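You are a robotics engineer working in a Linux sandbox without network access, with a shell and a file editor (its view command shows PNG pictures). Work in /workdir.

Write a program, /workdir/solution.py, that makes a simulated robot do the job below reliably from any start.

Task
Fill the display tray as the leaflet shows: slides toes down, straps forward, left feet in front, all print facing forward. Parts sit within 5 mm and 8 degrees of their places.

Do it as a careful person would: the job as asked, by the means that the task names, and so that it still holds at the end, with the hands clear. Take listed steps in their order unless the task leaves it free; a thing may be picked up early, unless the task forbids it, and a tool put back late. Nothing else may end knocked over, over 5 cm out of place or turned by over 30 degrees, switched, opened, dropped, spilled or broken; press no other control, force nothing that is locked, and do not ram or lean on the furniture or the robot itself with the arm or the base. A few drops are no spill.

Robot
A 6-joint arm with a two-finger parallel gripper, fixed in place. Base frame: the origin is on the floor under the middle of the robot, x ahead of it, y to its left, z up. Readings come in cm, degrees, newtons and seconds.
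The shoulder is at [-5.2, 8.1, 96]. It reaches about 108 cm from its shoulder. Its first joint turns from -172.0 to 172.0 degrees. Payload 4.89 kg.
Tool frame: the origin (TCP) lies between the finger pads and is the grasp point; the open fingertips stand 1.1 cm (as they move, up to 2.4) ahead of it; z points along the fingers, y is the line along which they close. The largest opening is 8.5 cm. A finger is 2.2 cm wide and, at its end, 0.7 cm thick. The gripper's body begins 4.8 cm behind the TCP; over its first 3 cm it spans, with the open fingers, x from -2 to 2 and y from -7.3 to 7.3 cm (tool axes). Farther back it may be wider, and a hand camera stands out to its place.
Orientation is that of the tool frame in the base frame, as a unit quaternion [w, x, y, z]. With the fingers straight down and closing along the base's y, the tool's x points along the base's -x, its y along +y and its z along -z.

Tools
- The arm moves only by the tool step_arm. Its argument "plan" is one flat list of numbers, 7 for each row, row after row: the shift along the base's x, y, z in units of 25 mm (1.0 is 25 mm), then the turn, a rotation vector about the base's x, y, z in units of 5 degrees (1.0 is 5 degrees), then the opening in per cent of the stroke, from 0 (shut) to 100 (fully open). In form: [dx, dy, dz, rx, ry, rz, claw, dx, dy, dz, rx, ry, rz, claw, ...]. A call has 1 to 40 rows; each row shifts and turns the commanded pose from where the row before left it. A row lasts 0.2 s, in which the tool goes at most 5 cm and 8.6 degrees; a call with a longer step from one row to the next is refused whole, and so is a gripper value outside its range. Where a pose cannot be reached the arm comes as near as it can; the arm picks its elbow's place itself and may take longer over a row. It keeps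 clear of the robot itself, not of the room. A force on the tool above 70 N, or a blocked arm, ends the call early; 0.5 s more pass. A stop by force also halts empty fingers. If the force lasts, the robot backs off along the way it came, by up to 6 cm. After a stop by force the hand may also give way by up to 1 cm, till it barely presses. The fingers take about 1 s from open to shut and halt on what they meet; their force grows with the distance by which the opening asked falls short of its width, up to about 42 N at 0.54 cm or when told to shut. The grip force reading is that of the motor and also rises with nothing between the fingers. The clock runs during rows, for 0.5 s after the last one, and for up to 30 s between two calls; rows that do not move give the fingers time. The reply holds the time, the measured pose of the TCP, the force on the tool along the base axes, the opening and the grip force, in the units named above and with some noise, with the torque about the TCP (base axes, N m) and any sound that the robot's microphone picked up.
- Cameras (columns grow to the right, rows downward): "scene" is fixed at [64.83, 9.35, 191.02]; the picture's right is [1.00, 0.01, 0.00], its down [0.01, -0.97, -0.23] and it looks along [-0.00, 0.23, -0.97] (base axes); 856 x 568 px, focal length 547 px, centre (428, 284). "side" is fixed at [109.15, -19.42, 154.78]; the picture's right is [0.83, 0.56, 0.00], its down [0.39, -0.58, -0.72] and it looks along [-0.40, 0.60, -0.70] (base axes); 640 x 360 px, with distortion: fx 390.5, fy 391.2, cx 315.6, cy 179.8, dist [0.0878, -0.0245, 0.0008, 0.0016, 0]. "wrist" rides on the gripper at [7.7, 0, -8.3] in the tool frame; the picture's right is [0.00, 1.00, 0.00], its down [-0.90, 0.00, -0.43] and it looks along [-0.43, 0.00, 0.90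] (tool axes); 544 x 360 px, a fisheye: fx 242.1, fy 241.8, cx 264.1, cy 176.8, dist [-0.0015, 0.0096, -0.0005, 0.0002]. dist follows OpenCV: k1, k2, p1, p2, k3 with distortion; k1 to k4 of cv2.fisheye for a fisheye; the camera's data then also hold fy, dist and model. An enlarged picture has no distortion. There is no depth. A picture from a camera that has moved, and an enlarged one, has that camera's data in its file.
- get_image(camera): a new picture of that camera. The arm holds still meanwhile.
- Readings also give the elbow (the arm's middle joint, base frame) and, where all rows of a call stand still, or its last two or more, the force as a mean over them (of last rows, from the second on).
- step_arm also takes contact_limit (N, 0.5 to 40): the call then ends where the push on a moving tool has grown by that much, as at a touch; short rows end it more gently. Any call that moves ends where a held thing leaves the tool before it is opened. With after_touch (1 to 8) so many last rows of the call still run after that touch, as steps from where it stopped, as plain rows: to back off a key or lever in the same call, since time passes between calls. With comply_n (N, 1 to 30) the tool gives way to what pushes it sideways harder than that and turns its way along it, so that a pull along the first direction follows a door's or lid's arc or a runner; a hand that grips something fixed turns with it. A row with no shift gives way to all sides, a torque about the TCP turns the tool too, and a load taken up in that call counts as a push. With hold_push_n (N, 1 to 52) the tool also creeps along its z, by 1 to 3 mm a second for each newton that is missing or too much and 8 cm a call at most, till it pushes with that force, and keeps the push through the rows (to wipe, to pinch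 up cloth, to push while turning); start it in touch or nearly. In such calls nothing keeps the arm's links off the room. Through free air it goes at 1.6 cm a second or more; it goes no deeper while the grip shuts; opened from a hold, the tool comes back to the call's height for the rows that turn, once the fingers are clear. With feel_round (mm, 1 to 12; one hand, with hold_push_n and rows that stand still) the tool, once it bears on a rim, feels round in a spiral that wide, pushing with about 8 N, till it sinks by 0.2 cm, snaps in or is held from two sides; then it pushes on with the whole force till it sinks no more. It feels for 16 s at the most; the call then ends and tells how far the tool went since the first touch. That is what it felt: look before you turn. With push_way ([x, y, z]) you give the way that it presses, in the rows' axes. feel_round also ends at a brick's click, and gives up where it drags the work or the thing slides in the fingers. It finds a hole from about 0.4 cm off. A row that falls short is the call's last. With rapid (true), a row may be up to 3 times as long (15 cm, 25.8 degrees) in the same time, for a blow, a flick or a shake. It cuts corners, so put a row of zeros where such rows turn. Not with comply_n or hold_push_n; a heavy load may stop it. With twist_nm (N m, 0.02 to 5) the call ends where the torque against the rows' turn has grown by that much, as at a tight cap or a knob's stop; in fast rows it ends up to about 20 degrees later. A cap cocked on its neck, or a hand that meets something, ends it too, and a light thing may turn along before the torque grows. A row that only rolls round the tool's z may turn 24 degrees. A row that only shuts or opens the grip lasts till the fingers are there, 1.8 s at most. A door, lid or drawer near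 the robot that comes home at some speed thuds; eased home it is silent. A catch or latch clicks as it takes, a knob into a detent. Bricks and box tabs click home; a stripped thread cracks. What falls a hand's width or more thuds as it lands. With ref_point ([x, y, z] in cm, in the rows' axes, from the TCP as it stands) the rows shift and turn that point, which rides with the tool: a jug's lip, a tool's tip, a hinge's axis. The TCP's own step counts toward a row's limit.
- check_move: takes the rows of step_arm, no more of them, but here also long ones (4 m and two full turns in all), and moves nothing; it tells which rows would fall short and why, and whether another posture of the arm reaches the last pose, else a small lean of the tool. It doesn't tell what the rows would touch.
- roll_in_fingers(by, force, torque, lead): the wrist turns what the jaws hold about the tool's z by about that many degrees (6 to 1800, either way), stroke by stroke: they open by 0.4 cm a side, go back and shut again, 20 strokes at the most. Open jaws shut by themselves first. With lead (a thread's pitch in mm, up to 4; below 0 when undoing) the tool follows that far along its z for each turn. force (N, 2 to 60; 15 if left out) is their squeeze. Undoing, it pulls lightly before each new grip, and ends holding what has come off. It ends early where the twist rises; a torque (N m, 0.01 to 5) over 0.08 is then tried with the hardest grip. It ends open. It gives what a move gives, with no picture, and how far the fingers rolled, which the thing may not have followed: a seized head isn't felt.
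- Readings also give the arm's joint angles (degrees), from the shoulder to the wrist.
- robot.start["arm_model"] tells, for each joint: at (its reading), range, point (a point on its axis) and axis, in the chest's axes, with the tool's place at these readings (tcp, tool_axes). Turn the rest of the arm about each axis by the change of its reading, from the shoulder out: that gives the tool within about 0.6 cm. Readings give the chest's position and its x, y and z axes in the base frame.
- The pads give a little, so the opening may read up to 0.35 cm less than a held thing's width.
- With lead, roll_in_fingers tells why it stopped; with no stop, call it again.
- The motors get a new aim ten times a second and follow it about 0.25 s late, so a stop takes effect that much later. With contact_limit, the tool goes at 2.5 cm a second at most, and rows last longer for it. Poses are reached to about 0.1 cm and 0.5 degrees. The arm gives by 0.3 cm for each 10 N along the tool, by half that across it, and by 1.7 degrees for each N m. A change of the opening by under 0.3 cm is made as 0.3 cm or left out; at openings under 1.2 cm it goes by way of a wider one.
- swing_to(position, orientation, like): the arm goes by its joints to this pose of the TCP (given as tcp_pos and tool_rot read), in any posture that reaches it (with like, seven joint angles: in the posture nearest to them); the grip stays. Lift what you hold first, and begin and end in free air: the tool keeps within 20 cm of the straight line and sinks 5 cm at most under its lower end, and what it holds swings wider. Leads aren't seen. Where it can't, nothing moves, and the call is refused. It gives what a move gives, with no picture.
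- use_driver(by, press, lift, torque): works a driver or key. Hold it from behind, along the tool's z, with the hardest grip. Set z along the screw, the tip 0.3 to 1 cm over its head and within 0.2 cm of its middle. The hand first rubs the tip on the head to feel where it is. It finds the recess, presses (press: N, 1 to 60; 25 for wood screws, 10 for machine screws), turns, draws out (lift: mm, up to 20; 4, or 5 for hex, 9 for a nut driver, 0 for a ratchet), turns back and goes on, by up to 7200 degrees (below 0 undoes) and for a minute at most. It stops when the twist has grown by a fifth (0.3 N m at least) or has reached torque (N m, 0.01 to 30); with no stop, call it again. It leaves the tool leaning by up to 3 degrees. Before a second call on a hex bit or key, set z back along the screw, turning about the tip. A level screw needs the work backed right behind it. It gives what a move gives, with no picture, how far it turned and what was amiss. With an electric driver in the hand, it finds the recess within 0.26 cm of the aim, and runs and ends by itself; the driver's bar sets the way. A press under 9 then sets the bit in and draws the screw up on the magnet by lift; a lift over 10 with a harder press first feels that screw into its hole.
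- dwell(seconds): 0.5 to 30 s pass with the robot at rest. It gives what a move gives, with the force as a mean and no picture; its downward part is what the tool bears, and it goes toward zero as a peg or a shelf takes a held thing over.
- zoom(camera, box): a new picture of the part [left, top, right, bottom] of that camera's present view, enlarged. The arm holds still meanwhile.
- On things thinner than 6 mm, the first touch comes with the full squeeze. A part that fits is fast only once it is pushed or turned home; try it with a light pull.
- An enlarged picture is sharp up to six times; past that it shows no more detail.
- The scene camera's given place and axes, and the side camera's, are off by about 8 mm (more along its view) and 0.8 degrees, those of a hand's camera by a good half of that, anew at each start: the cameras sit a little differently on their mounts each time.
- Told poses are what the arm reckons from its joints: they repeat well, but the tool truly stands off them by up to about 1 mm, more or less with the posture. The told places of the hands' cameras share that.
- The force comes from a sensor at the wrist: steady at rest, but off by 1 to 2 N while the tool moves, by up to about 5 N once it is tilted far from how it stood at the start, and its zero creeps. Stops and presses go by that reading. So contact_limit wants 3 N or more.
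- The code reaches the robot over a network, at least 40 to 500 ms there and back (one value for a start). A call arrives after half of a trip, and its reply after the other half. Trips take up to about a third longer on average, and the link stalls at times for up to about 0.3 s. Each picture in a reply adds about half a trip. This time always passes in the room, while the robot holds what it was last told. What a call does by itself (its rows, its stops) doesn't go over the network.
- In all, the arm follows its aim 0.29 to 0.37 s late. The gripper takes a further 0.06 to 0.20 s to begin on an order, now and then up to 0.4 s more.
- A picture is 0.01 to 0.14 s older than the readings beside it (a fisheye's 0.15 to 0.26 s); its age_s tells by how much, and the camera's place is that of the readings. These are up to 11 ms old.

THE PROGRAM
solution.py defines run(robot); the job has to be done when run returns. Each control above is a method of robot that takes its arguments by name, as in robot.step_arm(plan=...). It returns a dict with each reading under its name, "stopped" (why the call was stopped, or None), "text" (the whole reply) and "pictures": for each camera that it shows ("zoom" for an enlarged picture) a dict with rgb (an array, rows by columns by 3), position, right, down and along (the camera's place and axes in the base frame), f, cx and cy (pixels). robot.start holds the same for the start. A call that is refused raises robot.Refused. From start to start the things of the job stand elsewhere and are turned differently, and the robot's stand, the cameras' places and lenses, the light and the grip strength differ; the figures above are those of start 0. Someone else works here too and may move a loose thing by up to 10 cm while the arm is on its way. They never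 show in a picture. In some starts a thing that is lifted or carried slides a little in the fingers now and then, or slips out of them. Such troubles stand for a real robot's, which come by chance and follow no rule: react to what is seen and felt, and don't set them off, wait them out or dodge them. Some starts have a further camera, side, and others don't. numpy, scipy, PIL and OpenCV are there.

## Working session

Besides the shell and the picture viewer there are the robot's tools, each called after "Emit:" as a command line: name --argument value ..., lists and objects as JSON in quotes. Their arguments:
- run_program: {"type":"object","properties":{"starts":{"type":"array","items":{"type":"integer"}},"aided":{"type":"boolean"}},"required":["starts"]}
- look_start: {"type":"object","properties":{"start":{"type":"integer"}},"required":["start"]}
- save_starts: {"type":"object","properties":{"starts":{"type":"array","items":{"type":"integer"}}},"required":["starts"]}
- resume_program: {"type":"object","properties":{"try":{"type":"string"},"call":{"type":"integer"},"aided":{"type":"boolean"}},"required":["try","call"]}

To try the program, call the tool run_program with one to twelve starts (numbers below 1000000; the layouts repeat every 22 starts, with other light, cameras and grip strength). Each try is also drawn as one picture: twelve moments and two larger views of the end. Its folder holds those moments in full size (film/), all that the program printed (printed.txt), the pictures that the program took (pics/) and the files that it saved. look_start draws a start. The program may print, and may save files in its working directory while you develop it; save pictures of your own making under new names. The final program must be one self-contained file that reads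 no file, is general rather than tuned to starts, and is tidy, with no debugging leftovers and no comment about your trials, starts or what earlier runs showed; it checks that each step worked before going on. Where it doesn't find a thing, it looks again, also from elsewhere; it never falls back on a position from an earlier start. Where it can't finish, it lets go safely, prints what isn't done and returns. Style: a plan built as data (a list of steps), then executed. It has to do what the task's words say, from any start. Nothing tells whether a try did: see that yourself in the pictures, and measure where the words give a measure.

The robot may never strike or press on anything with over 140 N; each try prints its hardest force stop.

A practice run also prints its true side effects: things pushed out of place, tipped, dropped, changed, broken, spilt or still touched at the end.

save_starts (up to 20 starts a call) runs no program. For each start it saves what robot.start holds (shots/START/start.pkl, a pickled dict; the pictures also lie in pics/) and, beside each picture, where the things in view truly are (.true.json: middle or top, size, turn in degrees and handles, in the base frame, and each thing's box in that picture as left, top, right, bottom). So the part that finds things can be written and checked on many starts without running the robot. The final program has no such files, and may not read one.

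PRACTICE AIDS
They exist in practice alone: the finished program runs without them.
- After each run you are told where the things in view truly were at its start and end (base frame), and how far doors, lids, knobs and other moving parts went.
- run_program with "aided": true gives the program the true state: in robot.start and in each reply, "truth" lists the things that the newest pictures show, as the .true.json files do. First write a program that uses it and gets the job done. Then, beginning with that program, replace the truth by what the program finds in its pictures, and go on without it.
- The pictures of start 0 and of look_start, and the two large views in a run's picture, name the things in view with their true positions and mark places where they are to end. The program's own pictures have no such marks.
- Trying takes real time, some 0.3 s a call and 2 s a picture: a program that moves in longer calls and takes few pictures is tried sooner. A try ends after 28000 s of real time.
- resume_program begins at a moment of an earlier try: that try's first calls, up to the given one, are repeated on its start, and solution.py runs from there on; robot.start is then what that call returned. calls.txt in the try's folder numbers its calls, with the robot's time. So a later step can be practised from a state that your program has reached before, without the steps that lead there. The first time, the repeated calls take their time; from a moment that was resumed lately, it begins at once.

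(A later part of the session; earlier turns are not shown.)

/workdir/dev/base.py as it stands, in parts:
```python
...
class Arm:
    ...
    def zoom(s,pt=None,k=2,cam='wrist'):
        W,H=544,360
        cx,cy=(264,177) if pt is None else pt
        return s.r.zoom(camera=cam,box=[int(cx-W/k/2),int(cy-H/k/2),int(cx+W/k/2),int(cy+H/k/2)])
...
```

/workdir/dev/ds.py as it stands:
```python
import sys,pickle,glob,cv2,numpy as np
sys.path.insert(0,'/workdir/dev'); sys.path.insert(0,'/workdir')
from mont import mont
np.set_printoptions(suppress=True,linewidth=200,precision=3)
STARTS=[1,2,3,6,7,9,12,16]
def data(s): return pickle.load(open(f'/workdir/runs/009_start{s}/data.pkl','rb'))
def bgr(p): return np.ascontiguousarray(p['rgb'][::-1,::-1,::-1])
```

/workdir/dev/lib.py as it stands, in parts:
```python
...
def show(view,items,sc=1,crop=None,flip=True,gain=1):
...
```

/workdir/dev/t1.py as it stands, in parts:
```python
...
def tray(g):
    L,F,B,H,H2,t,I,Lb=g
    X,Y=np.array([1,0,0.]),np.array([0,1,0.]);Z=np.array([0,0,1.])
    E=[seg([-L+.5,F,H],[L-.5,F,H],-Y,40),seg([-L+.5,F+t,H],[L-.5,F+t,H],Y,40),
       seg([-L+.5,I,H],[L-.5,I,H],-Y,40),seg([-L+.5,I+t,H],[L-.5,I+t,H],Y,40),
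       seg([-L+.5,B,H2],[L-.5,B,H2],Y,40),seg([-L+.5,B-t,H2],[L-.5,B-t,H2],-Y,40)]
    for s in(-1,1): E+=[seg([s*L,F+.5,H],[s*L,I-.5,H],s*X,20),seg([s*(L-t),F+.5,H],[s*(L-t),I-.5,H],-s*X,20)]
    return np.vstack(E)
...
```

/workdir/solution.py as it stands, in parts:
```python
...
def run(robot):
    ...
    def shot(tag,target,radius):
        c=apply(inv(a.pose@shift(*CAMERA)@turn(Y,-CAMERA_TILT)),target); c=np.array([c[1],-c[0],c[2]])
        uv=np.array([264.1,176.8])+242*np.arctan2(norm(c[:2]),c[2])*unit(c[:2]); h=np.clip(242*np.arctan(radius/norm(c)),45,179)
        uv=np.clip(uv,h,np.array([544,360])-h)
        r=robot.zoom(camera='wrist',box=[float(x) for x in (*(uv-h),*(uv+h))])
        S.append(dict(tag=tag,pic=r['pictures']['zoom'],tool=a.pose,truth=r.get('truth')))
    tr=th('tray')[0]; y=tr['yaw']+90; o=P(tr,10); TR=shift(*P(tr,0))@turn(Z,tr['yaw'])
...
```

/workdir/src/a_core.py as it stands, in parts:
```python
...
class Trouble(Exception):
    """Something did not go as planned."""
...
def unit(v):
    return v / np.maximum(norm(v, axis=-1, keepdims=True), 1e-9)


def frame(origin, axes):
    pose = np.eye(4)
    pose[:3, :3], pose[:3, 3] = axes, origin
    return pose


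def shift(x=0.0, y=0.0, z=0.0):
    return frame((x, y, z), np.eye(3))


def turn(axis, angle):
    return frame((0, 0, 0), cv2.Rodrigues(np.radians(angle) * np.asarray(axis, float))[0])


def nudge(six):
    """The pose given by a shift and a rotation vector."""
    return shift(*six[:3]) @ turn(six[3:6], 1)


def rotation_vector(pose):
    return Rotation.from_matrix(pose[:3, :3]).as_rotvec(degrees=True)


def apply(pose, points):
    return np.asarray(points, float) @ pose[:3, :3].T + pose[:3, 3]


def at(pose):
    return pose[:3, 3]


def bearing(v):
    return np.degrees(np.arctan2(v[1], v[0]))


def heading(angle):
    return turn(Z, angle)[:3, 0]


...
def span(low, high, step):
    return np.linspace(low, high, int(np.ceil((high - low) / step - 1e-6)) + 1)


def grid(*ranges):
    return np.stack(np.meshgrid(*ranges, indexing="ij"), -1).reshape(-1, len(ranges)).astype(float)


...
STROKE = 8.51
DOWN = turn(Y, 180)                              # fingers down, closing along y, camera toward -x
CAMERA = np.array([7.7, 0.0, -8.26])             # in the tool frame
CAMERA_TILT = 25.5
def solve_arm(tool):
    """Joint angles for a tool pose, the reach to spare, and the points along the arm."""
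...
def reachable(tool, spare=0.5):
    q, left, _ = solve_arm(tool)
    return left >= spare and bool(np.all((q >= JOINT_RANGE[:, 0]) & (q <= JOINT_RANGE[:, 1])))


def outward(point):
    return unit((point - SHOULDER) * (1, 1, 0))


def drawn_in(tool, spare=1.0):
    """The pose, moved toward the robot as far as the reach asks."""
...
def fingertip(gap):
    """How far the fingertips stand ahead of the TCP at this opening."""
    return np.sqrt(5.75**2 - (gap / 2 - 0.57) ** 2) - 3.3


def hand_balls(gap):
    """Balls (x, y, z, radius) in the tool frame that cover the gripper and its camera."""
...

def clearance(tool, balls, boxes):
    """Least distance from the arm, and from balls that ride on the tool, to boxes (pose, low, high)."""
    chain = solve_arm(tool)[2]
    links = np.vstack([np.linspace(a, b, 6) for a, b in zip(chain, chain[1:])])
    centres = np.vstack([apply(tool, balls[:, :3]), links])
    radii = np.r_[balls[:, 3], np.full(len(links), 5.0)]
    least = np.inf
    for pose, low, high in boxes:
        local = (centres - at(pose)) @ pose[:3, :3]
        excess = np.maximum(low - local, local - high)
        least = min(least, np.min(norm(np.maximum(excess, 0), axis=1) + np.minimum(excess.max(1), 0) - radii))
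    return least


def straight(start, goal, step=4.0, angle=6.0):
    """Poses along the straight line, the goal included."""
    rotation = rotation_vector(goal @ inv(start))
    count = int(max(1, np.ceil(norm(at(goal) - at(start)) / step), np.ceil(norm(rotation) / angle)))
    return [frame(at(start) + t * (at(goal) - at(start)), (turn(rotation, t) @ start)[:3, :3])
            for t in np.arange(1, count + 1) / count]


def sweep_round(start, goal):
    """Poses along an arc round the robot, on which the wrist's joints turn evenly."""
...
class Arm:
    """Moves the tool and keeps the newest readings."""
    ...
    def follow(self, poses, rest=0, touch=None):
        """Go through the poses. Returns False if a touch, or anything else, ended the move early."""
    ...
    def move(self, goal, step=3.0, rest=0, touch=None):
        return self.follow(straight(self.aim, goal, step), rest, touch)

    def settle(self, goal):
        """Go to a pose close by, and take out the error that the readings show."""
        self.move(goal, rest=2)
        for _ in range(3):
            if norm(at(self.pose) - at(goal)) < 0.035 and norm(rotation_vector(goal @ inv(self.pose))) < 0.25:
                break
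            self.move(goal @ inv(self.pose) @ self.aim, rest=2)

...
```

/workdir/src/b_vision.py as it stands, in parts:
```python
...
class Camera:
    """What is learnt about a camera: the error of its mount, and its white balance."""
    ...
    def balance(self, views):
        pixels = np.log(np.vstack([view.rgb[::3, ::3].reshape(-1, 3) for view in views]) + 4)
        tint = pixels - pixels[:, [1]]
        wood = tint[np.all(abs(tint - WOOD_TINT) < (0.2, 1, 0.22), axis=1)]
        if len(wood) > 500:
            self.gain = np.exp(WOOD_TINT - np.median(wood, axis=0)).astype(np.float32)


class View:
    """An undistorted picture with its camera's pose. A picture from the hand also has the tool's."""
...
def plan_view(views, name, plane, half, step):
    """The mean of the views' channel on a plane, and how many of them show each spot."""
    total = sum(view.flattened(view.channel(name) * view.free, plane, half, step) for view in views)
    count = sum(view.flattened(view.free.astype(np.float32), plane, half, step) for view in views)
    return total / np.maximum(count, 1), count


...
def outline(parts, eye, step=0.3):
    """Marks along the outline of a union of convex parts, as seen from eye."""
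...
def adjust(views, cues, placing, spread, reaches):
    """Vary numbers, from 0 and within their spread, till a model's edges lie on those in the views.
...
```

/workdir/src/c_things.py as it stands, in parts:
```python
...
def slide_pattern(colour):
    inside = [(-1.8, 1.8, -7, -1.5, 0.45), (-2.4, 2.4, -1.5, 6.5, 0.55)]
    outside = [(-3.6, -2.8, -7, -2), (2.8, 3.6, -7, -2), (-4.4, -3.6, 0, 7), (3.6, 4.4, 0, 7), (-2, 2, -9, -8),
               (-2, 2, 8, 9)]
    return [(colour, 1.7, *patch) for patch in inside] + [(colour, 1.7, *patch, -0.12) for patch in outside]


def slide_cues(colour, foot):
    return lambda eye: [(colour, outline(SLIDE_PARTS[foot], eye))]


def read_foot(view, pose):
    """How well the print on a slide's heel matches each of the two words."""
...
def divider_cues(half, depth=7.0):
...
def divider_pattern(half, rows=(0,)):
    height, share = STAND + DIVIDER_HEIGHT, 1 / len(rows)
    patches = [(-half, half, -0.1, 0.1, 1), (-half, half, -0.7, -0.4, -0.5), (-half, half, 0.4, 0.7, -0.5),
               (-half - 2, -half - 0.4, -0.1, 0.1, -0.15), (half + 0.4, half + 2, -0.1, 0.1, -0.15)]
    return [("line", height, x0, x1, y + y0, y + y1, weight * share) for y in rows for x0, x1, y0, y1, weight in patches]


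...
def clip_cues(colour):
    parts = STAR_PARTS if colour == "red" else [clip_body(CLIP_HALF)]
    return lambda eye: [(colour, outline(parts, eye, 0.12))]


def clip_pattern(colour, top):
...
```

```bash
cd /workdir; cat > src/d_cell.py <<'EOF'


# ------------------------------------------------------------------------------ moving and looking

class Cell:
    """The arm, its cameras and what is known to stand round it."""

    def __init__(self, robot):
        self.robot, self.arm = robot, Arm(robot)
        self.wrist, self.overhead = Camera(), Camera()
        self.boxes = {}                          # name -> boxes that the arm keeps off
        self.load = np.zeros((0, 4))             # balls round the held thing, in the tool frame

    def stands(self, name, pose, *bounds):
        self.boxes[name] = [(pose, np.array(low, float), np.array(high, float)) for low, high in bounds]

    def obstacles(self, *but):
        return [box for name, boxes in self.boxes.items() if name not in but for box in boxes]

    def room(self, tool, gap, *but):
        """How far the empty hand and the arm are, at this pose, from all but the named things."""
        return clearance(tool, hand_balls(gap), self.obstacles(*but)) if reachable(tool) else -99

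    def travel(self, goal, gap=None):
        """Go to a pose over whatever stands in between."""
        arm = self.arm
        arm.gap = arm.gap if gap is None else gap
        balls = np.vstack([hand_balls(max(arm.gap, min(arm.width, STROKE))), self.load])
        boxes = self.obstacles() + [(shift(z=TABLE), np.array([-200, -200, -9]), np.array([200, 200, 0]))]
        start = arm.aim
        wanted = min(3.0, clearance(start, balls, boxes), clearance(goal, balls, boxes)) - 0.1
        routes = []
        for level in range(0 if norm(at(goal) - at(start)) < 12 else 18, 50, 6):
            up, down = ([pose] + [drawn_in(shift(z=rise) @ pose)
                                  for rise in span(0, max(0, TABLE + level - at(pose)[2]), 3.5)[1:]]
                        for pose in (start, goal))
            route = up[1:] + sweep_round(up[-1], down[-1]) + down[-2::-1]
            routes.append((min(clearance(pose, balls, boxes) for pose in route), route))
            if routes[-1][0] >= wanted:
                break
        if not arm.follow(max(routes, key=lambda item: item[0])[1], rest=2):
            raise Trouble(f"the arm did not get through ({arm.stopped})")

    def snap(self, target, radius):
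        """A picture from the hand of a point's surroundings."""
        local = apply(inv(self.arm.pose @ shift(*CAMERA) @ turn(Y, -CAMERA_TILT) @ turn(Z, 90)), target)
        lens = self.robot.start["pictures"]["wrist"]
        size = np.array(lens["rgb"].shape[1::-1])
        half = np.clip(lens["f"] * np.arctan(radius / norm(local)), 45, size[1] / 2 - 1)
        spot = (lens["cx"], lens["cy"]) + lens["f"] * np.arctan2(norm(local[:2]), local[2]) * unit(local[:2])
        spot = np.clip(spot, half, size - half)
        reply = self.robot.zoom(camera="wrist", box=[float(v) for v in (*(spot - half), *(spot + half))])
        return View(reply["pictures"]["zoom"], self.wrist, self.arm.pose, self.arm.width)

    def look(self, target, azimuth, pitch, distance, radius, roll=0.0):
        """Point the hand's camera at a target along an azimuth, pitch away from straight down."""
        place = target + distance * apply(turn(Z, azimuth) @ turn(Y, -pitch), Z)
        for _ in range(60):
            ahead, back = unit(target - place), -heading(azimuth + roll)
            back = unit(back - ahead * (back @ ahead))
            tool = frame(place, np.c_[back, np.cross(ahead, back), ahead]) @ turn(Y, 13) @ shift(*-CAMERA)
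            if solve_arm(tool)[1] < 1:
                place = place - outward(place)
            elif not reachable(tool):
                azimuth += 10 if solve_arm(tool)[0][5] > 0 else -10
                place = place + outward(place)
            elif self.room(tool, STROKE) < 3:
                place = place + 1.5 * Z
            else:
                self.travel(tool, STROKE)
                return self.snap(target, radius)
        raise Trouble("there is no place to look from")

    def look_down(self, target, distance, radius):
        return self.look(target, bearing(outward(target)), 8, distance, radius)

    def look_overhead(self):
        rows, columns = self.robot.start["pictures"]["scene"]["rgb"].shape[:2]
        view = View(self.robot.zoom(camera="scene", box=[0, 0, columns, rows])["pictures"]["zoom"], self.overhead)
        self.overhead.balance([view])
        return view

    def lower(self, goal, limit=5.0):
        """Go down to a pose, or till the hand meets something. Returns the height that is left."""
        self.arm.move(goal, step=0.5, touch=limit)
        return at(self.arm.pose)[2] - at(goal)[2]

    def rise(self, height, step=2.0):
        self.arm.follow([drawn_in(pose, 0.4) for pose in straight(self.arm.aim, shift(z=height) @ self.arm.aim, step)])

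    def hold(self, name, grip, low, high):
        """Note that a thing with these bounds now rides on the tool."""
        self.boxes.pop(name, None)
        points = grid(*(span(a, b, 3.0) for a, b in zip(low, high)))
        self.load = np.c_[apply(inv(grip), points), np.full(len(points), 0.3)]

    def let_go(self, gap, height):
        self.arm.grip(gap)
        self.load = np.zeros((0, 4))
        self.rise(height)
EOF
cat > src/e_job.py <<'EOF'


# ------------------------------------------------------------------------------------------ job

COLUMNS = {"pink": -1.5 * COLUMN, "green": -0.5 * COLUMN, "orange": 0.5 * COLUMN, "purple": 1.5 * COLUMN}
SOLE_Y = {"right": 4.85, "left": -0.75}          # where the soles stand: right feet behind, left feet in front
STAR_X, SLOT_Y = 10.1, 5.6
SLIDE_BOUNDS = (((-2.3, -7.45, 0), (2.3, -1.3, 2)), ((-2.9, -1.3, 0), (2.9, 4.1, 4.8)), ((-2.8, 4.1, 0), (2.8, 7.45, 2.4)))
SLIDE_BOX = ((-2.9, -7.45, 0), (2.9, 7.45, 4.8))
FROM_ABOVE = DOWN @ turn(Z, -90)                 # fingers down, closing along x, camera toward +y


def face_grip(x, depth, flip=0, lean=0.0):
    """The tool's pose on an upright flat thing, with the pads on its faces."""
    return shift(x, 0, 1.1 - depth) @ turn(Y, lean) @ DOWN @ turn(Z, flip) @ shift(z=1.1 - fingertip(0.3))


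def side_grip(y, tilt, floor, gap, flip=0):
    """The tool's pose across a slide's sole, tilted toward its toe, with the fingers' corners over floor."""
    low = 1.1 * abs(np.sin(np.radians(tilt)))
    return shift(0, y, floor + low) @ turn(X, tilt) @ FROM_ABOVE @ turn(Z, flip) @ shift(z=-fingertip(gap))


def strap_grip(tilt, flip):
    """The tool's pose on a slide's strap, with one finger before it and one behind."""
    return shift(0, 1.4, 2.3) @ turn(X, tilt) @ DOWN @ turn(Z, flip) @ shift(z=-fingertip(4.8))


HEEL_GRIPS = [side_grip(-4.6, tilt, 0.3, 3.6) for tilt in (45, 52, 40)]
CARRY_GRIPS = [(side_grip(1.0, tilt, 0.5, 4.8, flip), 7.6, 4.7) for tilt in (0, 15, -15, 30, -30, 40, -40) for flip in (0, 180)]
CARRY_GRIPS += [(strap_grip(tilt, flip), 7.8, 4.0) for tilt in (0, 7, -7, 14, -14) for flip in (0, 180)]


def slide_seat(colour, foot):
    return shift(COLUMNS[colour], SOLE_Y[foot], FLOOR + 7.45) @ turn(X, -90) @ turn(Y, 180)


def yaw_of(pose):
    return bearing(pose[:3, 0])


def facing_robot(pose):
    return pose if pose[:3, 1] @ outward(at(pose)) > 0 else pose @ turn(Z, 180)


class Job(Cell):
    """The steps of the leaflet."""

    def __init__(self, robot):
        super().__init__(robot)
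        self.tray = None
        self.poses = {}                          # name -> pose at the last look
        self.overview = []
        self.placed = set()

    # -- the tray

    def set_tray(self, pose):
        self.tray = pose
        top = 23.5 if "header" in self.placed else BACK_RIM
        self.stands("tray", pose, ((-TRAY_X, -TRAY_Y, 0), (TRAY_X, TRAY_Y, RIM)), ((-TRAY_X, 5.3, 0), (TRAY_X, TRAY_Y, top)))
        for colour, foot in product(COLUMNS, SOLE_Y):
            if (colour, foot) in self.placed:
                self.stands((colour, foot), pose @ slide_seat(colour, foot), *SLIDE_BOUNDS)

    def find_tray(self):
        """Find the tray, and learn from several views of its rim how the hand's camera is mounted."""
        view = self.look_overhead()
        middle = at(view.pose) + view.pose[:3, 2] * (TABLE - at(view.pose)[2]) / view.pose[2, 2]
        (score, pose), = scan([view], TRAY_PATTERN, middle, 55, bearing(outward(middle)) + np.arange(-180, 0, 4), 0.6)
        if score < 0.4:
            raise Trouble("the tray is not in sight")
        self.stands("unknown", shift(*middle), ((-70, -70, 0), (70, 70, 17)))
        yaw, rim = yaw_of(pose) + 90, apply(pose, (0, 0, RIM))
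        views = [self.look(rim, yaw + azimuth, pitch, distance, 20, roll) for azimuth, pitch, distance, roll in
                 ((0, 35, 36, 0), (0, 5, 32, 0), (0, 12, 32, -80), (-70, 35, 32, 0), (70, 35, 32, 0))]
        self.wrist.balance(views)
        (score, pose), = scan(views, TRAY_PATTERN, at(pose), 6, yaw_of(pose) + np.arange(-8, 9, 2), 0.3)
        for cues, reaches in ((tray_outline, (1.5, 1, 0.6, 0.4, 0.3)), (tray_rim, (0.25, 0.2, 0.15, 0.1, 0.1, 0.1))):
            numbers, share = adjust(
                views, cues, lambda v, view: inv(view.told @ nudge(self.wrist.error + v[6:])) @ pose @ nudge(v),
                ON_TABLE + (0.5, 0.5, 0.9, 0.6, 0.6, 0.6), reaches)
            pose, self.wrist.error = pose @ nudge(numbers), self.wrist.error + numbers[6:]
        if share < 0.45:
            raise Trouble("the tray's rim does not show clearly")
        self.overview = views
        self.set_tray(pose)

    def track_tray(self, *views):
        """Bring the tray's pose up to date. Returns False if it is not about where it was."""
        pose, _ = fit(views, tray_outline, self.tray, (0.5, 0.5, 0, 0, 0, 2), (0.8, 0.5, 0.3))
        pose, share = fit(views, tray_rim, pose, (0.2, 0.2, 0, 0, 0, 1), (0.2, 0.15, 0.1, 0.1))
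        if share > 0.25:
            self.set_tray(pose)
        return share > 0.25

    # -- finding the parts

    def survey(self):
        for x in (30, 0, -30):
            self.overview.append(self.look(apply(self.tray, (x, 0, 2)), yaw_of(self.tray) + 90, 12, 46, 34))
        views, middle = self.overview, at(self.tray)
        forward = yaw_of(self.tray) + np.arange(-90, 90, 2)
        (_, header), = scan(views, HEADER_PATTERN, middle, 35, forward, 0.3)
        self.set_header(header @ shift(z=STAND + HEADER_HEIGHT))
        (_, long), = scan(views, divider_pattern(LONG), middle, 35, np.arange(180), 0.14)
        self.set_long(facing_robot(long) @ shift(z=STAND + DIVIDER_HEIGHT))
        (_, rack), = scan(views, divider_pattern(SHORT, (-RACK_PITCH, 0, RACK_PITCH)), middle, 55, np.arange(0, 180, 2), 0.14)
        self.set_rack(rack)
        (_, star), = scan(views, clip_pattern("red", CLIP_ON_RAIL), middle, 40, forward[::5], 0.2)
        self.poses["red"] = star @ shift(z=CLIP_ON_RAIL)
        self.stands("red", star, ((-2.3, -0.4, 0), (2.3, 0.4, 8.8)))
        self.stands("rail", star, ((-25, -2, 0), (2.5, 2, CLIP_ON_RAIL)))
        del self.boxes["unknown"]
        spots = [(colour, pose) for colour in COLUMNS
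                 for _, pose in scan(views, slide_pattern(colour), middle, 55, np.arange(0, 180, 6), 0.4, 2)]
        for colour, pose in sorted(spots, key=lambda spot: -bearing(outward(at(spot[1])))):
            foot, pose = self.read_slide(colour, at(pose), 5)
            self.set_slide((colour, foot), pose)

    def set_header(self, pose):
        self.poses["header"] = pose
        self.stands("header", pose, ((-HEADER, -0.5, -17), (HEADER, 0.5, 0)))
        self.stands("header stand", pose, ((-10, -2, -17), (10, 2, -14.8)))

    def set_long(self, pose):
        self.poses["long"] = pose
        self.stands("long", pose, ((-LONG, -0.2, -10), (LONG, 0.2, 0)))
        self.stands("long stand", pose, ((-10, -2, -10), (10, 2, -7.8)))

    def set_rack(self, pose):
        self.poses["rack"] = pose
        self.stands("rack", pose, ((-5, -5, 0), (5, 5, 2.2)))
        self.stands("short", pose, ((-SHORT, -3.7, 0), (SHORT, 3.7, 10)))

    def set_slide(self, name, pose):
        self.poses[name] = pose
        self.stands(name, pose, *SLIDE_BOUNDS)

    def read_slide(self, colour, spot, radius):
        """Look at the slide of this colour near a spot. Returns its foot and its pose."""
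        view = self.look_down(spot + 2 * Z, 25, 12)
        (score, pose), = scan([view], slide_pattern(colour), spot, radius, np.arange(0, 180, 5), 0.3)
        pose, share = max((fit([view], slide_cues(colour, "right"), pose @ turn(Z, k), ON_TABLE) for k in (0, 180)),
                          key=lambda item: item[1])
        match = read_foot(view, pose)
        foot = max(match, key=match.get)
        if score < 0.6 or match[foot] < 0.55:
            raise Trouble(f"no {colour} slide lies there")
        return foot, fit([view], slide_cues(colour, foot), pose, ON_TABLE, (0.3, 0.2, 0.12))[0]

    # -- taking and placing

    def pinch(self, name, pose, grip, gap, cues, least=0.15):
        """Come down on an upright thing, and shut the fingers on it."""
        self.travel(shift(z=4.5) @ pose @ grip, gap)
        again, share = fit([self.snap(at(pose), 9)], cues, pose, (0.1, 0.5, 0, 0, 0, 1), (0.4, 0.3, 0.2, 0.12))
        if share < 0.4:
            raise Trouble(f"the {name} has moved")
        if self.lower(again @ grip) > 0.5:
            raise Trouble(f"the fingers met something over the {name}")
        if self.arm.grip(0) < least:
            raise Trouble(f"the fingers missed the {name}")
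        return inv(again) @ self.arm.pose

    def insert(self, seat, grip, height):
        """Lower the held thing to its seat in the tray."""
        self.travel(shift(z=height) @ self.tray @ seat @ grip)
        if not self.track_tray(self.snap(apply(self.tray @ seat, (0, 0, 0)), 30)):
            raise Trouble("the tray has moved")
        goal = self.tray @ seat @ grip
        self.arm.settle(shift(z=height) @ goal)
        return self.lower(shift(z=-0.1) @ goal)

    def long_divider(self):
        pose = self.poses["long"]
        views = [self.look(at(pose), yaw_of(pose) + 90, pitch, 27, 17) for pitch in (40, 0)]
        (score, pose), = scan(views, divider_pattern(LONG), at(pose), 4, yaw_of(pose) + np.arange(-4, 4.1, 0.5), 0.07)
        pose, share = fit(views, divider_cues(LONG), pose @ shift(z=10), (1, 1, 0, 0, 0, 3), (0.5, 0.3, 0.2, 0.12, 0.12))
        self.set_long(pose)
        grip = self.pinch("long divider", pose, face_grip(3.4, 2.5), 2.5, divider_cues(LONG))
        grip = face_grip(at(grip)[0], 2.5)
        self.hold("long", grip, (-LONG, 0, -DIVIDER_HEIGHT), (LONG, 0, 0))
        self.rise(3, 1)
        seat = shift(0, DIVIDER_Y, FLOOR + DIVIDER_HEIGHT)
        self.insert(seat, grip, 12)
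        self.let_go(2, 6)
        self.check("long", divider_cues(LONG, 2), seat)

    def short_divider(self, row, x):
        rack = self.poses["rack"]
        rack = rack if rack[:3, 0] @ outward(at(rack)) > 0 else rack @ turn(Z, 180)
        pose = rack @ shift(0, row * RACK_PITCH, 10)
        views = [self.look(at(pose) - 2 * Z, yaw_of(pose) - 80, 35, 24, 11), self.look(at(pose), yaw_of(pose), 5, 22, 11)]
        (score, pose), = scan(views, divider_pattern(SHORT), at(pose), 1.5, yaw_of(pose) + np.arange(-4, 4.1, 1), 0.06)
        pose, share = fit(views, divider_cues(SHORT), pose @ shift(z=10), (1, 1, 0, 0, 0, 3), (0.5, 0.3, 0.2, 0.12, 0.12))
        grip = self.pinch("short divider", pose, face_grip(-2.5, 2.2), 1.8, divider_cues(SHORT))
        grip = face_grip(at(grip)[0], 2.2)
        self.hold("short" if row == -1 else None, grip, (-SHORT, 0, -DIVIDER_HEIGHT), (SHORT, 0, 0))
        self.rise(3, 1)
        self.rise(8)
        seat = shift(x, DIVIDER_Y, FLOOR + DIVIDER_HEIGHT) @ turn(Z, 90)
        self.insert(seat, grip, 11.5)
        self.let_go(2, 6)
        self.check("short", divider_cues(SHORT, 2), seat)

    def check(self, name, cues, seat):
        target = apply(self.tray @ seat, (0, 0, 0))
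        target[2] = max(target[2], TABLE + RIM)
        views = [self.look(target, yaw_of(self.tray) + 90 + azimuth, pitch, 28, 18) for azimuth, pitch in ((0, 5), (25, 45))]
        self.track_tray(*views)
        pose, share = fit(views, cues, self.tray @ seat, (0.5, 0.5, 0.5, 4, 4, 4))
        return pose, share

    # -- slides

    def heel_grip(self, name, pose):
        """The best grip that stands the slide up, and the room that the hand has for it."""
        return max(((min(self.room(shift(z=z) @ pose @ grip, 6.0, name) for z in (0, 5)), k) for k, grip in
                    enumerate(HEEL_GRIPS)), key=lambda item: min(item[0], 1.2) - 0.01 * item[1])

    def take_slide(self, name, grip, gap, squeeze):
        pose = self.poses[name]
        self.travel(drawn_in(shift(z=6) @ pose @ grip), gap)
        again, share = fit([self.snap(at(pose), 12)], slide_cues(*name), pose, (0.5, 0.5, 0, 0, 0, 3))
        if share < 0.25 or norm(at(again) - at(pose)) > 0.7:
            raise Trouble("the slide has moved")
        if self.lower(pose @ grip, 6) > 0.5:
            raise Trouble("the fingers met something over the slide")
        self.arm.grip(squeeze)
        self.hold(name, grip, *SLIDE_BOX)
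        self.rise(6)
        return self.slide_in_hand(name, grip)

    def slide_in_hand(self, name, grip):
        view = self.snap(apply(self.arm.pose @ inv(grip), (0, 1, 2)), 12)
        parts = [part * (min(1, self.arm.width / 4.3), 1, 1) for part in SLIDE_PARTS[name[1]]]
        pose, share = fit([view], lambda eye: [(name[0], outline(parts, eye))], inv(grip), (0.2, 0.5, 0.3, 4, 1, 2), held=True)
        return grip

    def free_spots(self, near):
        """Poses, nearest first, at which a slide would lie on bare table."""
        half, step = 130, 0.5
        plane = shift(*at(self.tray))
        table = sum(plan_view(self.overview, name, plane, half, step)[0] for name in ("wood", *COLUMNS))
        table = cv2.blur(np.minimum(table, 1).astype(np.float32), (3, 3)) > 0.6
        footprint = grid(span(-4.5, 4.5, 1.5), span(-9, 9, 1.5), [0])
        poses = []
        for spot in apply(plane, grid(span(-51, 51, 3), span(-51, 51, 3), [0])):
            for swing in (0, 30, -30, 60, -60):
                pose = shift(*spot) @ turn(Z, bearing(outward(spot)) - 90 + swing)
                cells = np.round((apply(pose, footprint) - at(plane))[:, 1::-1] / step).astype(int) + half
                if table[tuple(cells.T)].all():
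                    poses.append((norm(spot - near) + abs(swing) / 4, pose))
        return [pose for _, pose in sorted(poses, key=lambda item: item[0])]

    def lay_ready(self, name):
        """Carry a slide to a spot where the hand can take it by the heel."""
        pose = self.poses[name]
        grips = [(min(self.room(pose @ grip, gap, name), 1.0) - 0.01 * k, k) for k, (grip, gap, _) in enumerate(CARRY_GRIPS)]
        grips = [CARRY_GRIPS[k] for room, k in sorted(grips, reverse=True) if room > 0.1]
        footprint = grid(span(-3, 3, 1.5), span(-7.5, 7.5, 1.5), [1])
        spots = [spot for spot in self.free_spots(at(pose))
                 if distance_to(apply(spot, footprint), self.obstacles(name)).min() > 2]
        for grip, gap, squeeze in grips:
            for spot in spots:
                if min(self.room(shift(z=z) @ spot @ grip, gap, name) for z in (0, 6)) > 1.5 and self.heel_grip(name, spot)[0] > 1.5:
                    grip = self.take_slide(name, grip, gap, squeeze)
                    self.travel(shift(z=5) @ spot @ grip)
                    self.slide_in_hand(name, grip)
                    self.lower(shift(z=0.05) @ spot @ grip, 4)
                    self.let_go(gap, 6)
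                    self.set_slide(name, spot)
                    return
        raise Trouble("there is no way to turn the slide round")

    def slide(self, foot):
        """Stand the slide of this foot that is easiest to take in its cell."""
        names = [(colour, foot) for colour in COLUMNS if (colour, foot) not in self.placed]
        name = max(names, key=lambda name: self.heel_grip(name, self.poses[name])[0])
        self.set_slide(name, self.read_slide(name[0], at(self.poses[name]), 5)[1])
        if self.heel_grip(name, self.poses[name])[0] < 0.6:
            self.lay_ready(name)
            self.set_slide(name, self.read_slide(name[0], at(self.poses[name]), 5)[1])
        grip = self.take_slide(name, HEEL_GRIPS[self.heel_grip(name, self.poses[name])[1]], 6.0, 3.5)
        seat = slide_seat(*name)
        self.travel(drawn_in(self.tray @ shift(at(seat)[0] / 2, 2, 33) @ DOWN @ turn(Z, -90)))
        self.track_tray(self.snap(apply(self.tray, (0, 0, RIM)), 20))
        self.travel(shift(z=16) @ self.tray @ seat @ grip)
        grip = self.slide_in_hand(name, grip)
        goal = self.tray @ seat @ grip
        self.arm.settle(shift(z=11) @ goal)
        self.lower(shift(z=-0.1) @ goal)
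        self.let_go(5.8, 7)
        self.placed.add(name)
        self.set_tray(self.tray)
        self.check(name, slide_cues(*name), seat)

    # -- clips, header and star

    def clip(self, colour):
        rail = self.poses["red"] @ shift(-11, 0, -1.5)
        views = [self.look(at(rail), yaw_of(rail) + 90, 45, 26, 19)]
        (score, pose), = scan(views, clip_pattern(colour, CLIP_ON_RAIL), at(rail), 16, yaw_of(rail) + np.arange(-24, 25, 6), 0.15)
        views.append(self.look(at(pose) + 4 * Z, yaw_of(pose) + 180, 12, 18, 6))
        (score, pose), = scan(views, clip_pattern(colour, CLIP_ON_RAIL), at(pose), 1.5, yaw_of(pose) + np.arange(-9, 10, 3), 0.1)
        pose, share = fit(views, clip_cues(colour), pose @ shift(z=CLIP_ON_RAIL), (1, 1, 0, 0, 0, 6), (0.4, 0.3, 0.2, 0.12, 0.12))
        if colour == "red":
            grip, seat = face_grip(0, -1.4), None
            seat = inv(self.tray) @ self.poses["header"] @ shift(STAR_X, 0, CLIP_BLOCK)
        else:
            grip, seat = face_grip(0, 1.1), shift(COLUMNS[colour], WALL / 2 - TRAY_Y, RIM + CLIP_BLOCK)
        self.pinch("clip", pose, grip, 2.4, clip_cues(colour))
        self.hold(colour, grip, (-CLIP_HALF, 0, -3), (CLIP_HALF, 0, 0))
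        self.rise(3.5, 1)
        self.travel(shift(z=4.2) @ self.tray @ seat @ grip)
        view = self.snap(apply(self.tray @ seat, (-2, 0, 0)), 6)
        held, share = fit([view], clip_cues(colour), inv(grip), (0.3, 0.05, 0.3, 0, 4, 0), (0.4, 0.3, 0.2, 0.12), held=True)
        self.track_tray(view, self.snap(apply(self.tray @ seat, (0, 0, 0)), 30))
        if colour == "red":
            header, share = fit([view], header_cues, self.poses["header"], (0, 0.3, 0, 0, 0, 0.5), (0.3, 0.2, 0.12))
            seat = inv(self.tray) @ header @ shift(STAR_X, 0, CLIP_BLOCK)
        goal = self.tray @ seat @ grip
        self.arm.settle(shift(z=3.0) @ shift(*(-0.15 * self.tray[:3, 1])) @ goal)
        self.lower(shift(z=2.1) @ shift(*(-0.15 * self.tray[:3, 1])) @ goal)
        self.arm.settle(shift(z=2.1) @ goal)
        self.lower(shift(z=-0.1) @ goal)
        self.let_go(1.6, 6)
        self.check(colour, clip_cues(colour), seat)

    def header(self):
        pose = self.poses["header"]
        views = [self.look(at(pose) - 5 * Z, yaw_of(pose) + 90 + azimuth, pitch, 34, 19) for azimuth, pitch in ((-15, 50), (20, 25))]
        (score, pose), = scan(views, HEADER_PATTERN, at(pose), 3, yaw_of(pose) + np.arange(-6, 7, 1), 0.2)
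        pose, share = fit(views, header_cues, pose @ shift(z=STAND + HEADER_HEIGHT), (1, 1, 0.1, 2, 0, 4), (1, 0.7, 0.5, 0.3, 0.2, 0.12))
        grip = face_grip(0, 2.8)
        self.pinch("header", pose, grip, 3, header_cues)
        self.hold("header", grip, (-HEADER, 0, -HEADER_HEIGHT), (HEADER, 0, 0))
        self.rise(3, 1)
        top = self.tray @ shift(z=HEADER_HEIGHT)
        self.travel(top @ shift(0, 6.5, 16.5) @ grip)
        self.track_tray(self.snap(apply(self.tray, (0, 0, RIM)), 25))
        top = self.tray @ shift(z=HEADER_HEIGHT)
        self.lower(top @ shift(0, 6.5, 12) @ grip)
        self.arm.settle(top @ shift(0, 5.4, 12) @ grip)
        self.lower(top @ shift(0, 5.4, 10.6) @ grip)
        self.arm.settle(top @ shift(0, 5.7, 10.6) @ grip)
        self.lower(top @ shift(0, 5.65, 1) @ grip)
        seat = inv(self.tray) @ self.arm.pose @ inv(grip)
        self.let_go(2.5, 6)
        self.placed.add("header")
        self.set_tray(self.tray)
        self.poses["header"] = self.check("header", header_cues, seat)[0]


PLAN = [(Job.find_tray,), (Job.survey,), (Job.long_divider,)]
PLAN += [(Job.short_divider, row, x) for row, x in ((1, -COLUMN), (0, 0), (-1, COLUMN))]
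PLAN += [(Job.slide, "right")] * 4 + [(Job.slide, "left")] * 4
PLAN += [(Job.clip, colour) for colour in COLUMNS] + [(Job.header,), (Job.clip, "red")]


def run(robot):
    job = Job(robot)
    for action, *arguments in PLAN:
        try:
            action(job, *arguments)
        except Trouble as trouble:
            print(f"Not done: {action.__name__} {arguments}: {trouble}")
            return
EOF
python3 - <<'EOF'
p='/workdir/src/a_core.py'; s=open(p).read()
a=s.index('def clearance'); b=s.index('def straight')
s=s[:a]+'''def distance_to(points, boxes):
    """Each point's distance from the nearest of the boxes (pose, low, high); below 0 inside one."""
    poses, low, high = (np.array(column) for column in zip(*boxes))
    local = (points - poses[:, None, :3, 3]) @ poses[:, :3, :3]
    excess = np.maximum(low[:, None] - local, local - high[:, None])
    return np.min(norm(np.maximum(excess, 0), axis=2) + np.minimum(excess.max(2), 0), axis=0)


def clearance(tool, balls, boxes):
    """The least distance to the boxes from the arm and from balls that ride on the tool."""
    chain = solve_arm(tool)[2]
    links = np.linspace(chain[:-1], chain[1:], 6).reshape(-1, 3)
    radii = np.r_[balls[:, 3], np.full(len(links), 5.0)]
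    return np.min(distance_to(np.vstack([apply(tool, balls[:, :3]), links]), boxes) - radii)


'''+s[b:]
open(p,'w').write(s)
EOF
cat > dev/wrap.py <<'EOF'


# ---- development logging
import pickle as _pk, sys as _sys, time as _tm, traceback as _tb
np.set_printoptions(suppress=True,linewidth=220,precision=2)
_LOG=open('log.txt','w'); _ST=dict(n=0,views=[],truth={},job=None,clock=0,fits=[])
def _p(*a): print(f"[{_ST['n']} {_ST['clock']:.0f}s]",*a,file=_LOG,flush=True)
def _d(a,b): d=inv(b)@a; return np.r_[at(d),rotation_vector(d)].round(2)
def _who(k=2): return '<'.join(_sys._getframe(j).f_code.co_name for j in (k,k+1))
class _Robot:
    def __init__(s,r): s._r=r; s.start=r.start; s.Refused=r.Refused
    def __getattr__(s,n):
        def f(**k):
            r=getattr(s._r,n)(**k); _ST['n']+=1; _ST['clock']=r.get('clock',_ST['clock'])
            if r.get('stopped'): _p('   STOP',r['stopped'][:70],r.get('wrist_force'))
            if n=='zoom':
                _ST['pic']=r['pictures']['zoom']; _ST['tr']=r.get('truth')
                for t in r.get('truth') or []:
                    if 'short' in t['name']: continue
                    o=_ST['truth'].get(t['name']); v=np.r_[t['centre'],t['yaw'],t['tilt']]
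                    if o is not None and (norm(v[:3]-o[:3])>.25 or abs(v[3:]-o[3:]).max()>2): _p('   truth',t['name'][:14],v)
                    if o is None or norm(v[:3]-o[:3])>.25 or abs(v[3:]-o[3:]).max()>2: _ST['truth'][t['name']]=v
            return r
        return f
_vi=View.__init__
def _vinit(s,picture,camera,tool=None,gap=None):
    _vi(s,picture,camera,tool,gap); s.k=len(_ST['views'])
    _ST['views'].append(dict(n=_ST['n'],pic={k:v for k,v in picture.items() if k!='rgb'},tool=tool,gap=gap,truth=_ST.get('tr'),who=_who(3),tray=None if _ST['job'] is None else _ST['job'].tray))
View.__init__=_vinit
_fit=fit
def fit(views,cues,pose,spread,*a,**k):
    r=_fit(views,cues,pose,spread,*a,**k); _p('  fit',_who(),[v.k for v in views],_d(r[0],pose),round(r[1],2))
    _ST['fits'].append(dict(who=_who(),views=[v.k for v in views],start=pose,pose=r[0],held=k.get('held',False),marks=[cues(at(inv(inv(v.pose)@(v.tool@r[0] if k.get('held') else r[0])))) for v in views])); return r
_scan=scan
def scan(*a,**k):
    r=_scan(*a,**k); _p('  scan',_who(),a[1][0][0],[(round(s,2),at(p)[:2].round(1).tolist(),round(yaw_of(p))) for s,p in r]); return r
def _trace(cls,name,show):
    f=getattr(cls,name)
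    def g(s,*a,**k):
        r=f(s,*a,**k); _p(' ',name,_who(),show(s,a,r)); return r
    g.__name__=name; setattr(cls,name,g)
_trace(Cell,'lower',lambda s,a,r:f'left {r:.2f} F {s.arm.force} w {s.arm.width}')
_trace(Arm,'grip',lambda s,a,r:f'{a[0]:.1f} -> {r}')
_ji=Job.__init__
def _jinit(s,robot): _ji(s,robot); _ST['job']=s
Job.__init__=_jinit
_ti=Trouble.__init__
def _tinit(s,*a): _ti(s,*a); _p('TROUBLE',a,_who())
Trouble.__init__=_tinit
def _step(f):
    def g(job,*a): _p('STEP',f.__name__,a); _save(f'state_{_ST["n"]:04d}.pkl'); return f(job,*a)
    g.__name__=f.__name__; return g
def _save(name):
    j=_ST['job']; _pk.dump({k:v for k,v in j.__dict__.items() if k not in('robot','arm','overview','wrist','overhead')}|dict(cam=(j.wrist.error,j.wrist.gain,j.overhead.error,j.overhead.gain),overview=[v.k for v in j.overview],gap=j.arm.gap),open(name,'wb'))
PLAN=[(_step(s[0]),*s[1:]) for s in PLAN]
_run=run
def run(robot):
    t0=_tm.process_time()
    try: _run(_Robot(robot))
    except Exception: _p(_tb.format_exc()); print(_tb.format_exc()[-600:])
    _p('END cpu',round(_tm.process_time()-t0)); j=_ST['job']
    _pk.dump(dict(views=_ST['views'],fits=_ST['fits'],cam=(j.wrist.error,j.wrist.gain,j.overhead.error,j.overhead.gain)),open('dev.pkl','wb'))
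EOF
cat > dev/mk.sh <<'EOF'
cd /workdir; cat src/[a-z]_*.py > solution.py; for f in "$@"; do cat dev/$f.py >> solution.py; done; python3 -c "import ast;ast.parse(open('solution.py').read())"
EOF
sh dev/mk.sh wrap; cd dev; python3 -c "
from lib import *
print(slide_seat('pink','left').round(2)); print(FROM_ABOVE.round(2)); print(HEEL_GRIPS[0].round(2)); print((slide_seat('pink','left')@HEEL_GRIPS[0]).round(2)); print((DOWN@turn(Z,-90)).round(1))"
```

```text
[[ -1.     0.     0.   -10.2 ]
 [ -0.     0.    -1.    -0.75]
 [ -0.    -1.    -0.     7.85]
 [  0.     0.     0.     1.  ]]
[[-0. -1.  0.  0.]
 [-1.  0.  0.  0.]
 [-0. -0. -1.  0.]
 [ 0.  0.  0.  1.]]
[[-0.   -1.    0.   -0.  ]
 [-0.71  0.    0.71 -6.24]
 [-0.71 -0.   -0.71  2.72]
 [ 0.    0.    0.    1.  ]]
[[ -0.     1.    -0.   -10.2 ]
 [  0.71   0.     0.71  -3.47]
 [  0.71  -0.    -0.71  14.09]
 [  0.     0.     0.     1.  ]]
[[-0. -1.  0.  0.]
 [-1.  0.  0.  0.]
 [-0. -0. -1.  0.]
 [ 0.  0.  0.  1.]]
```

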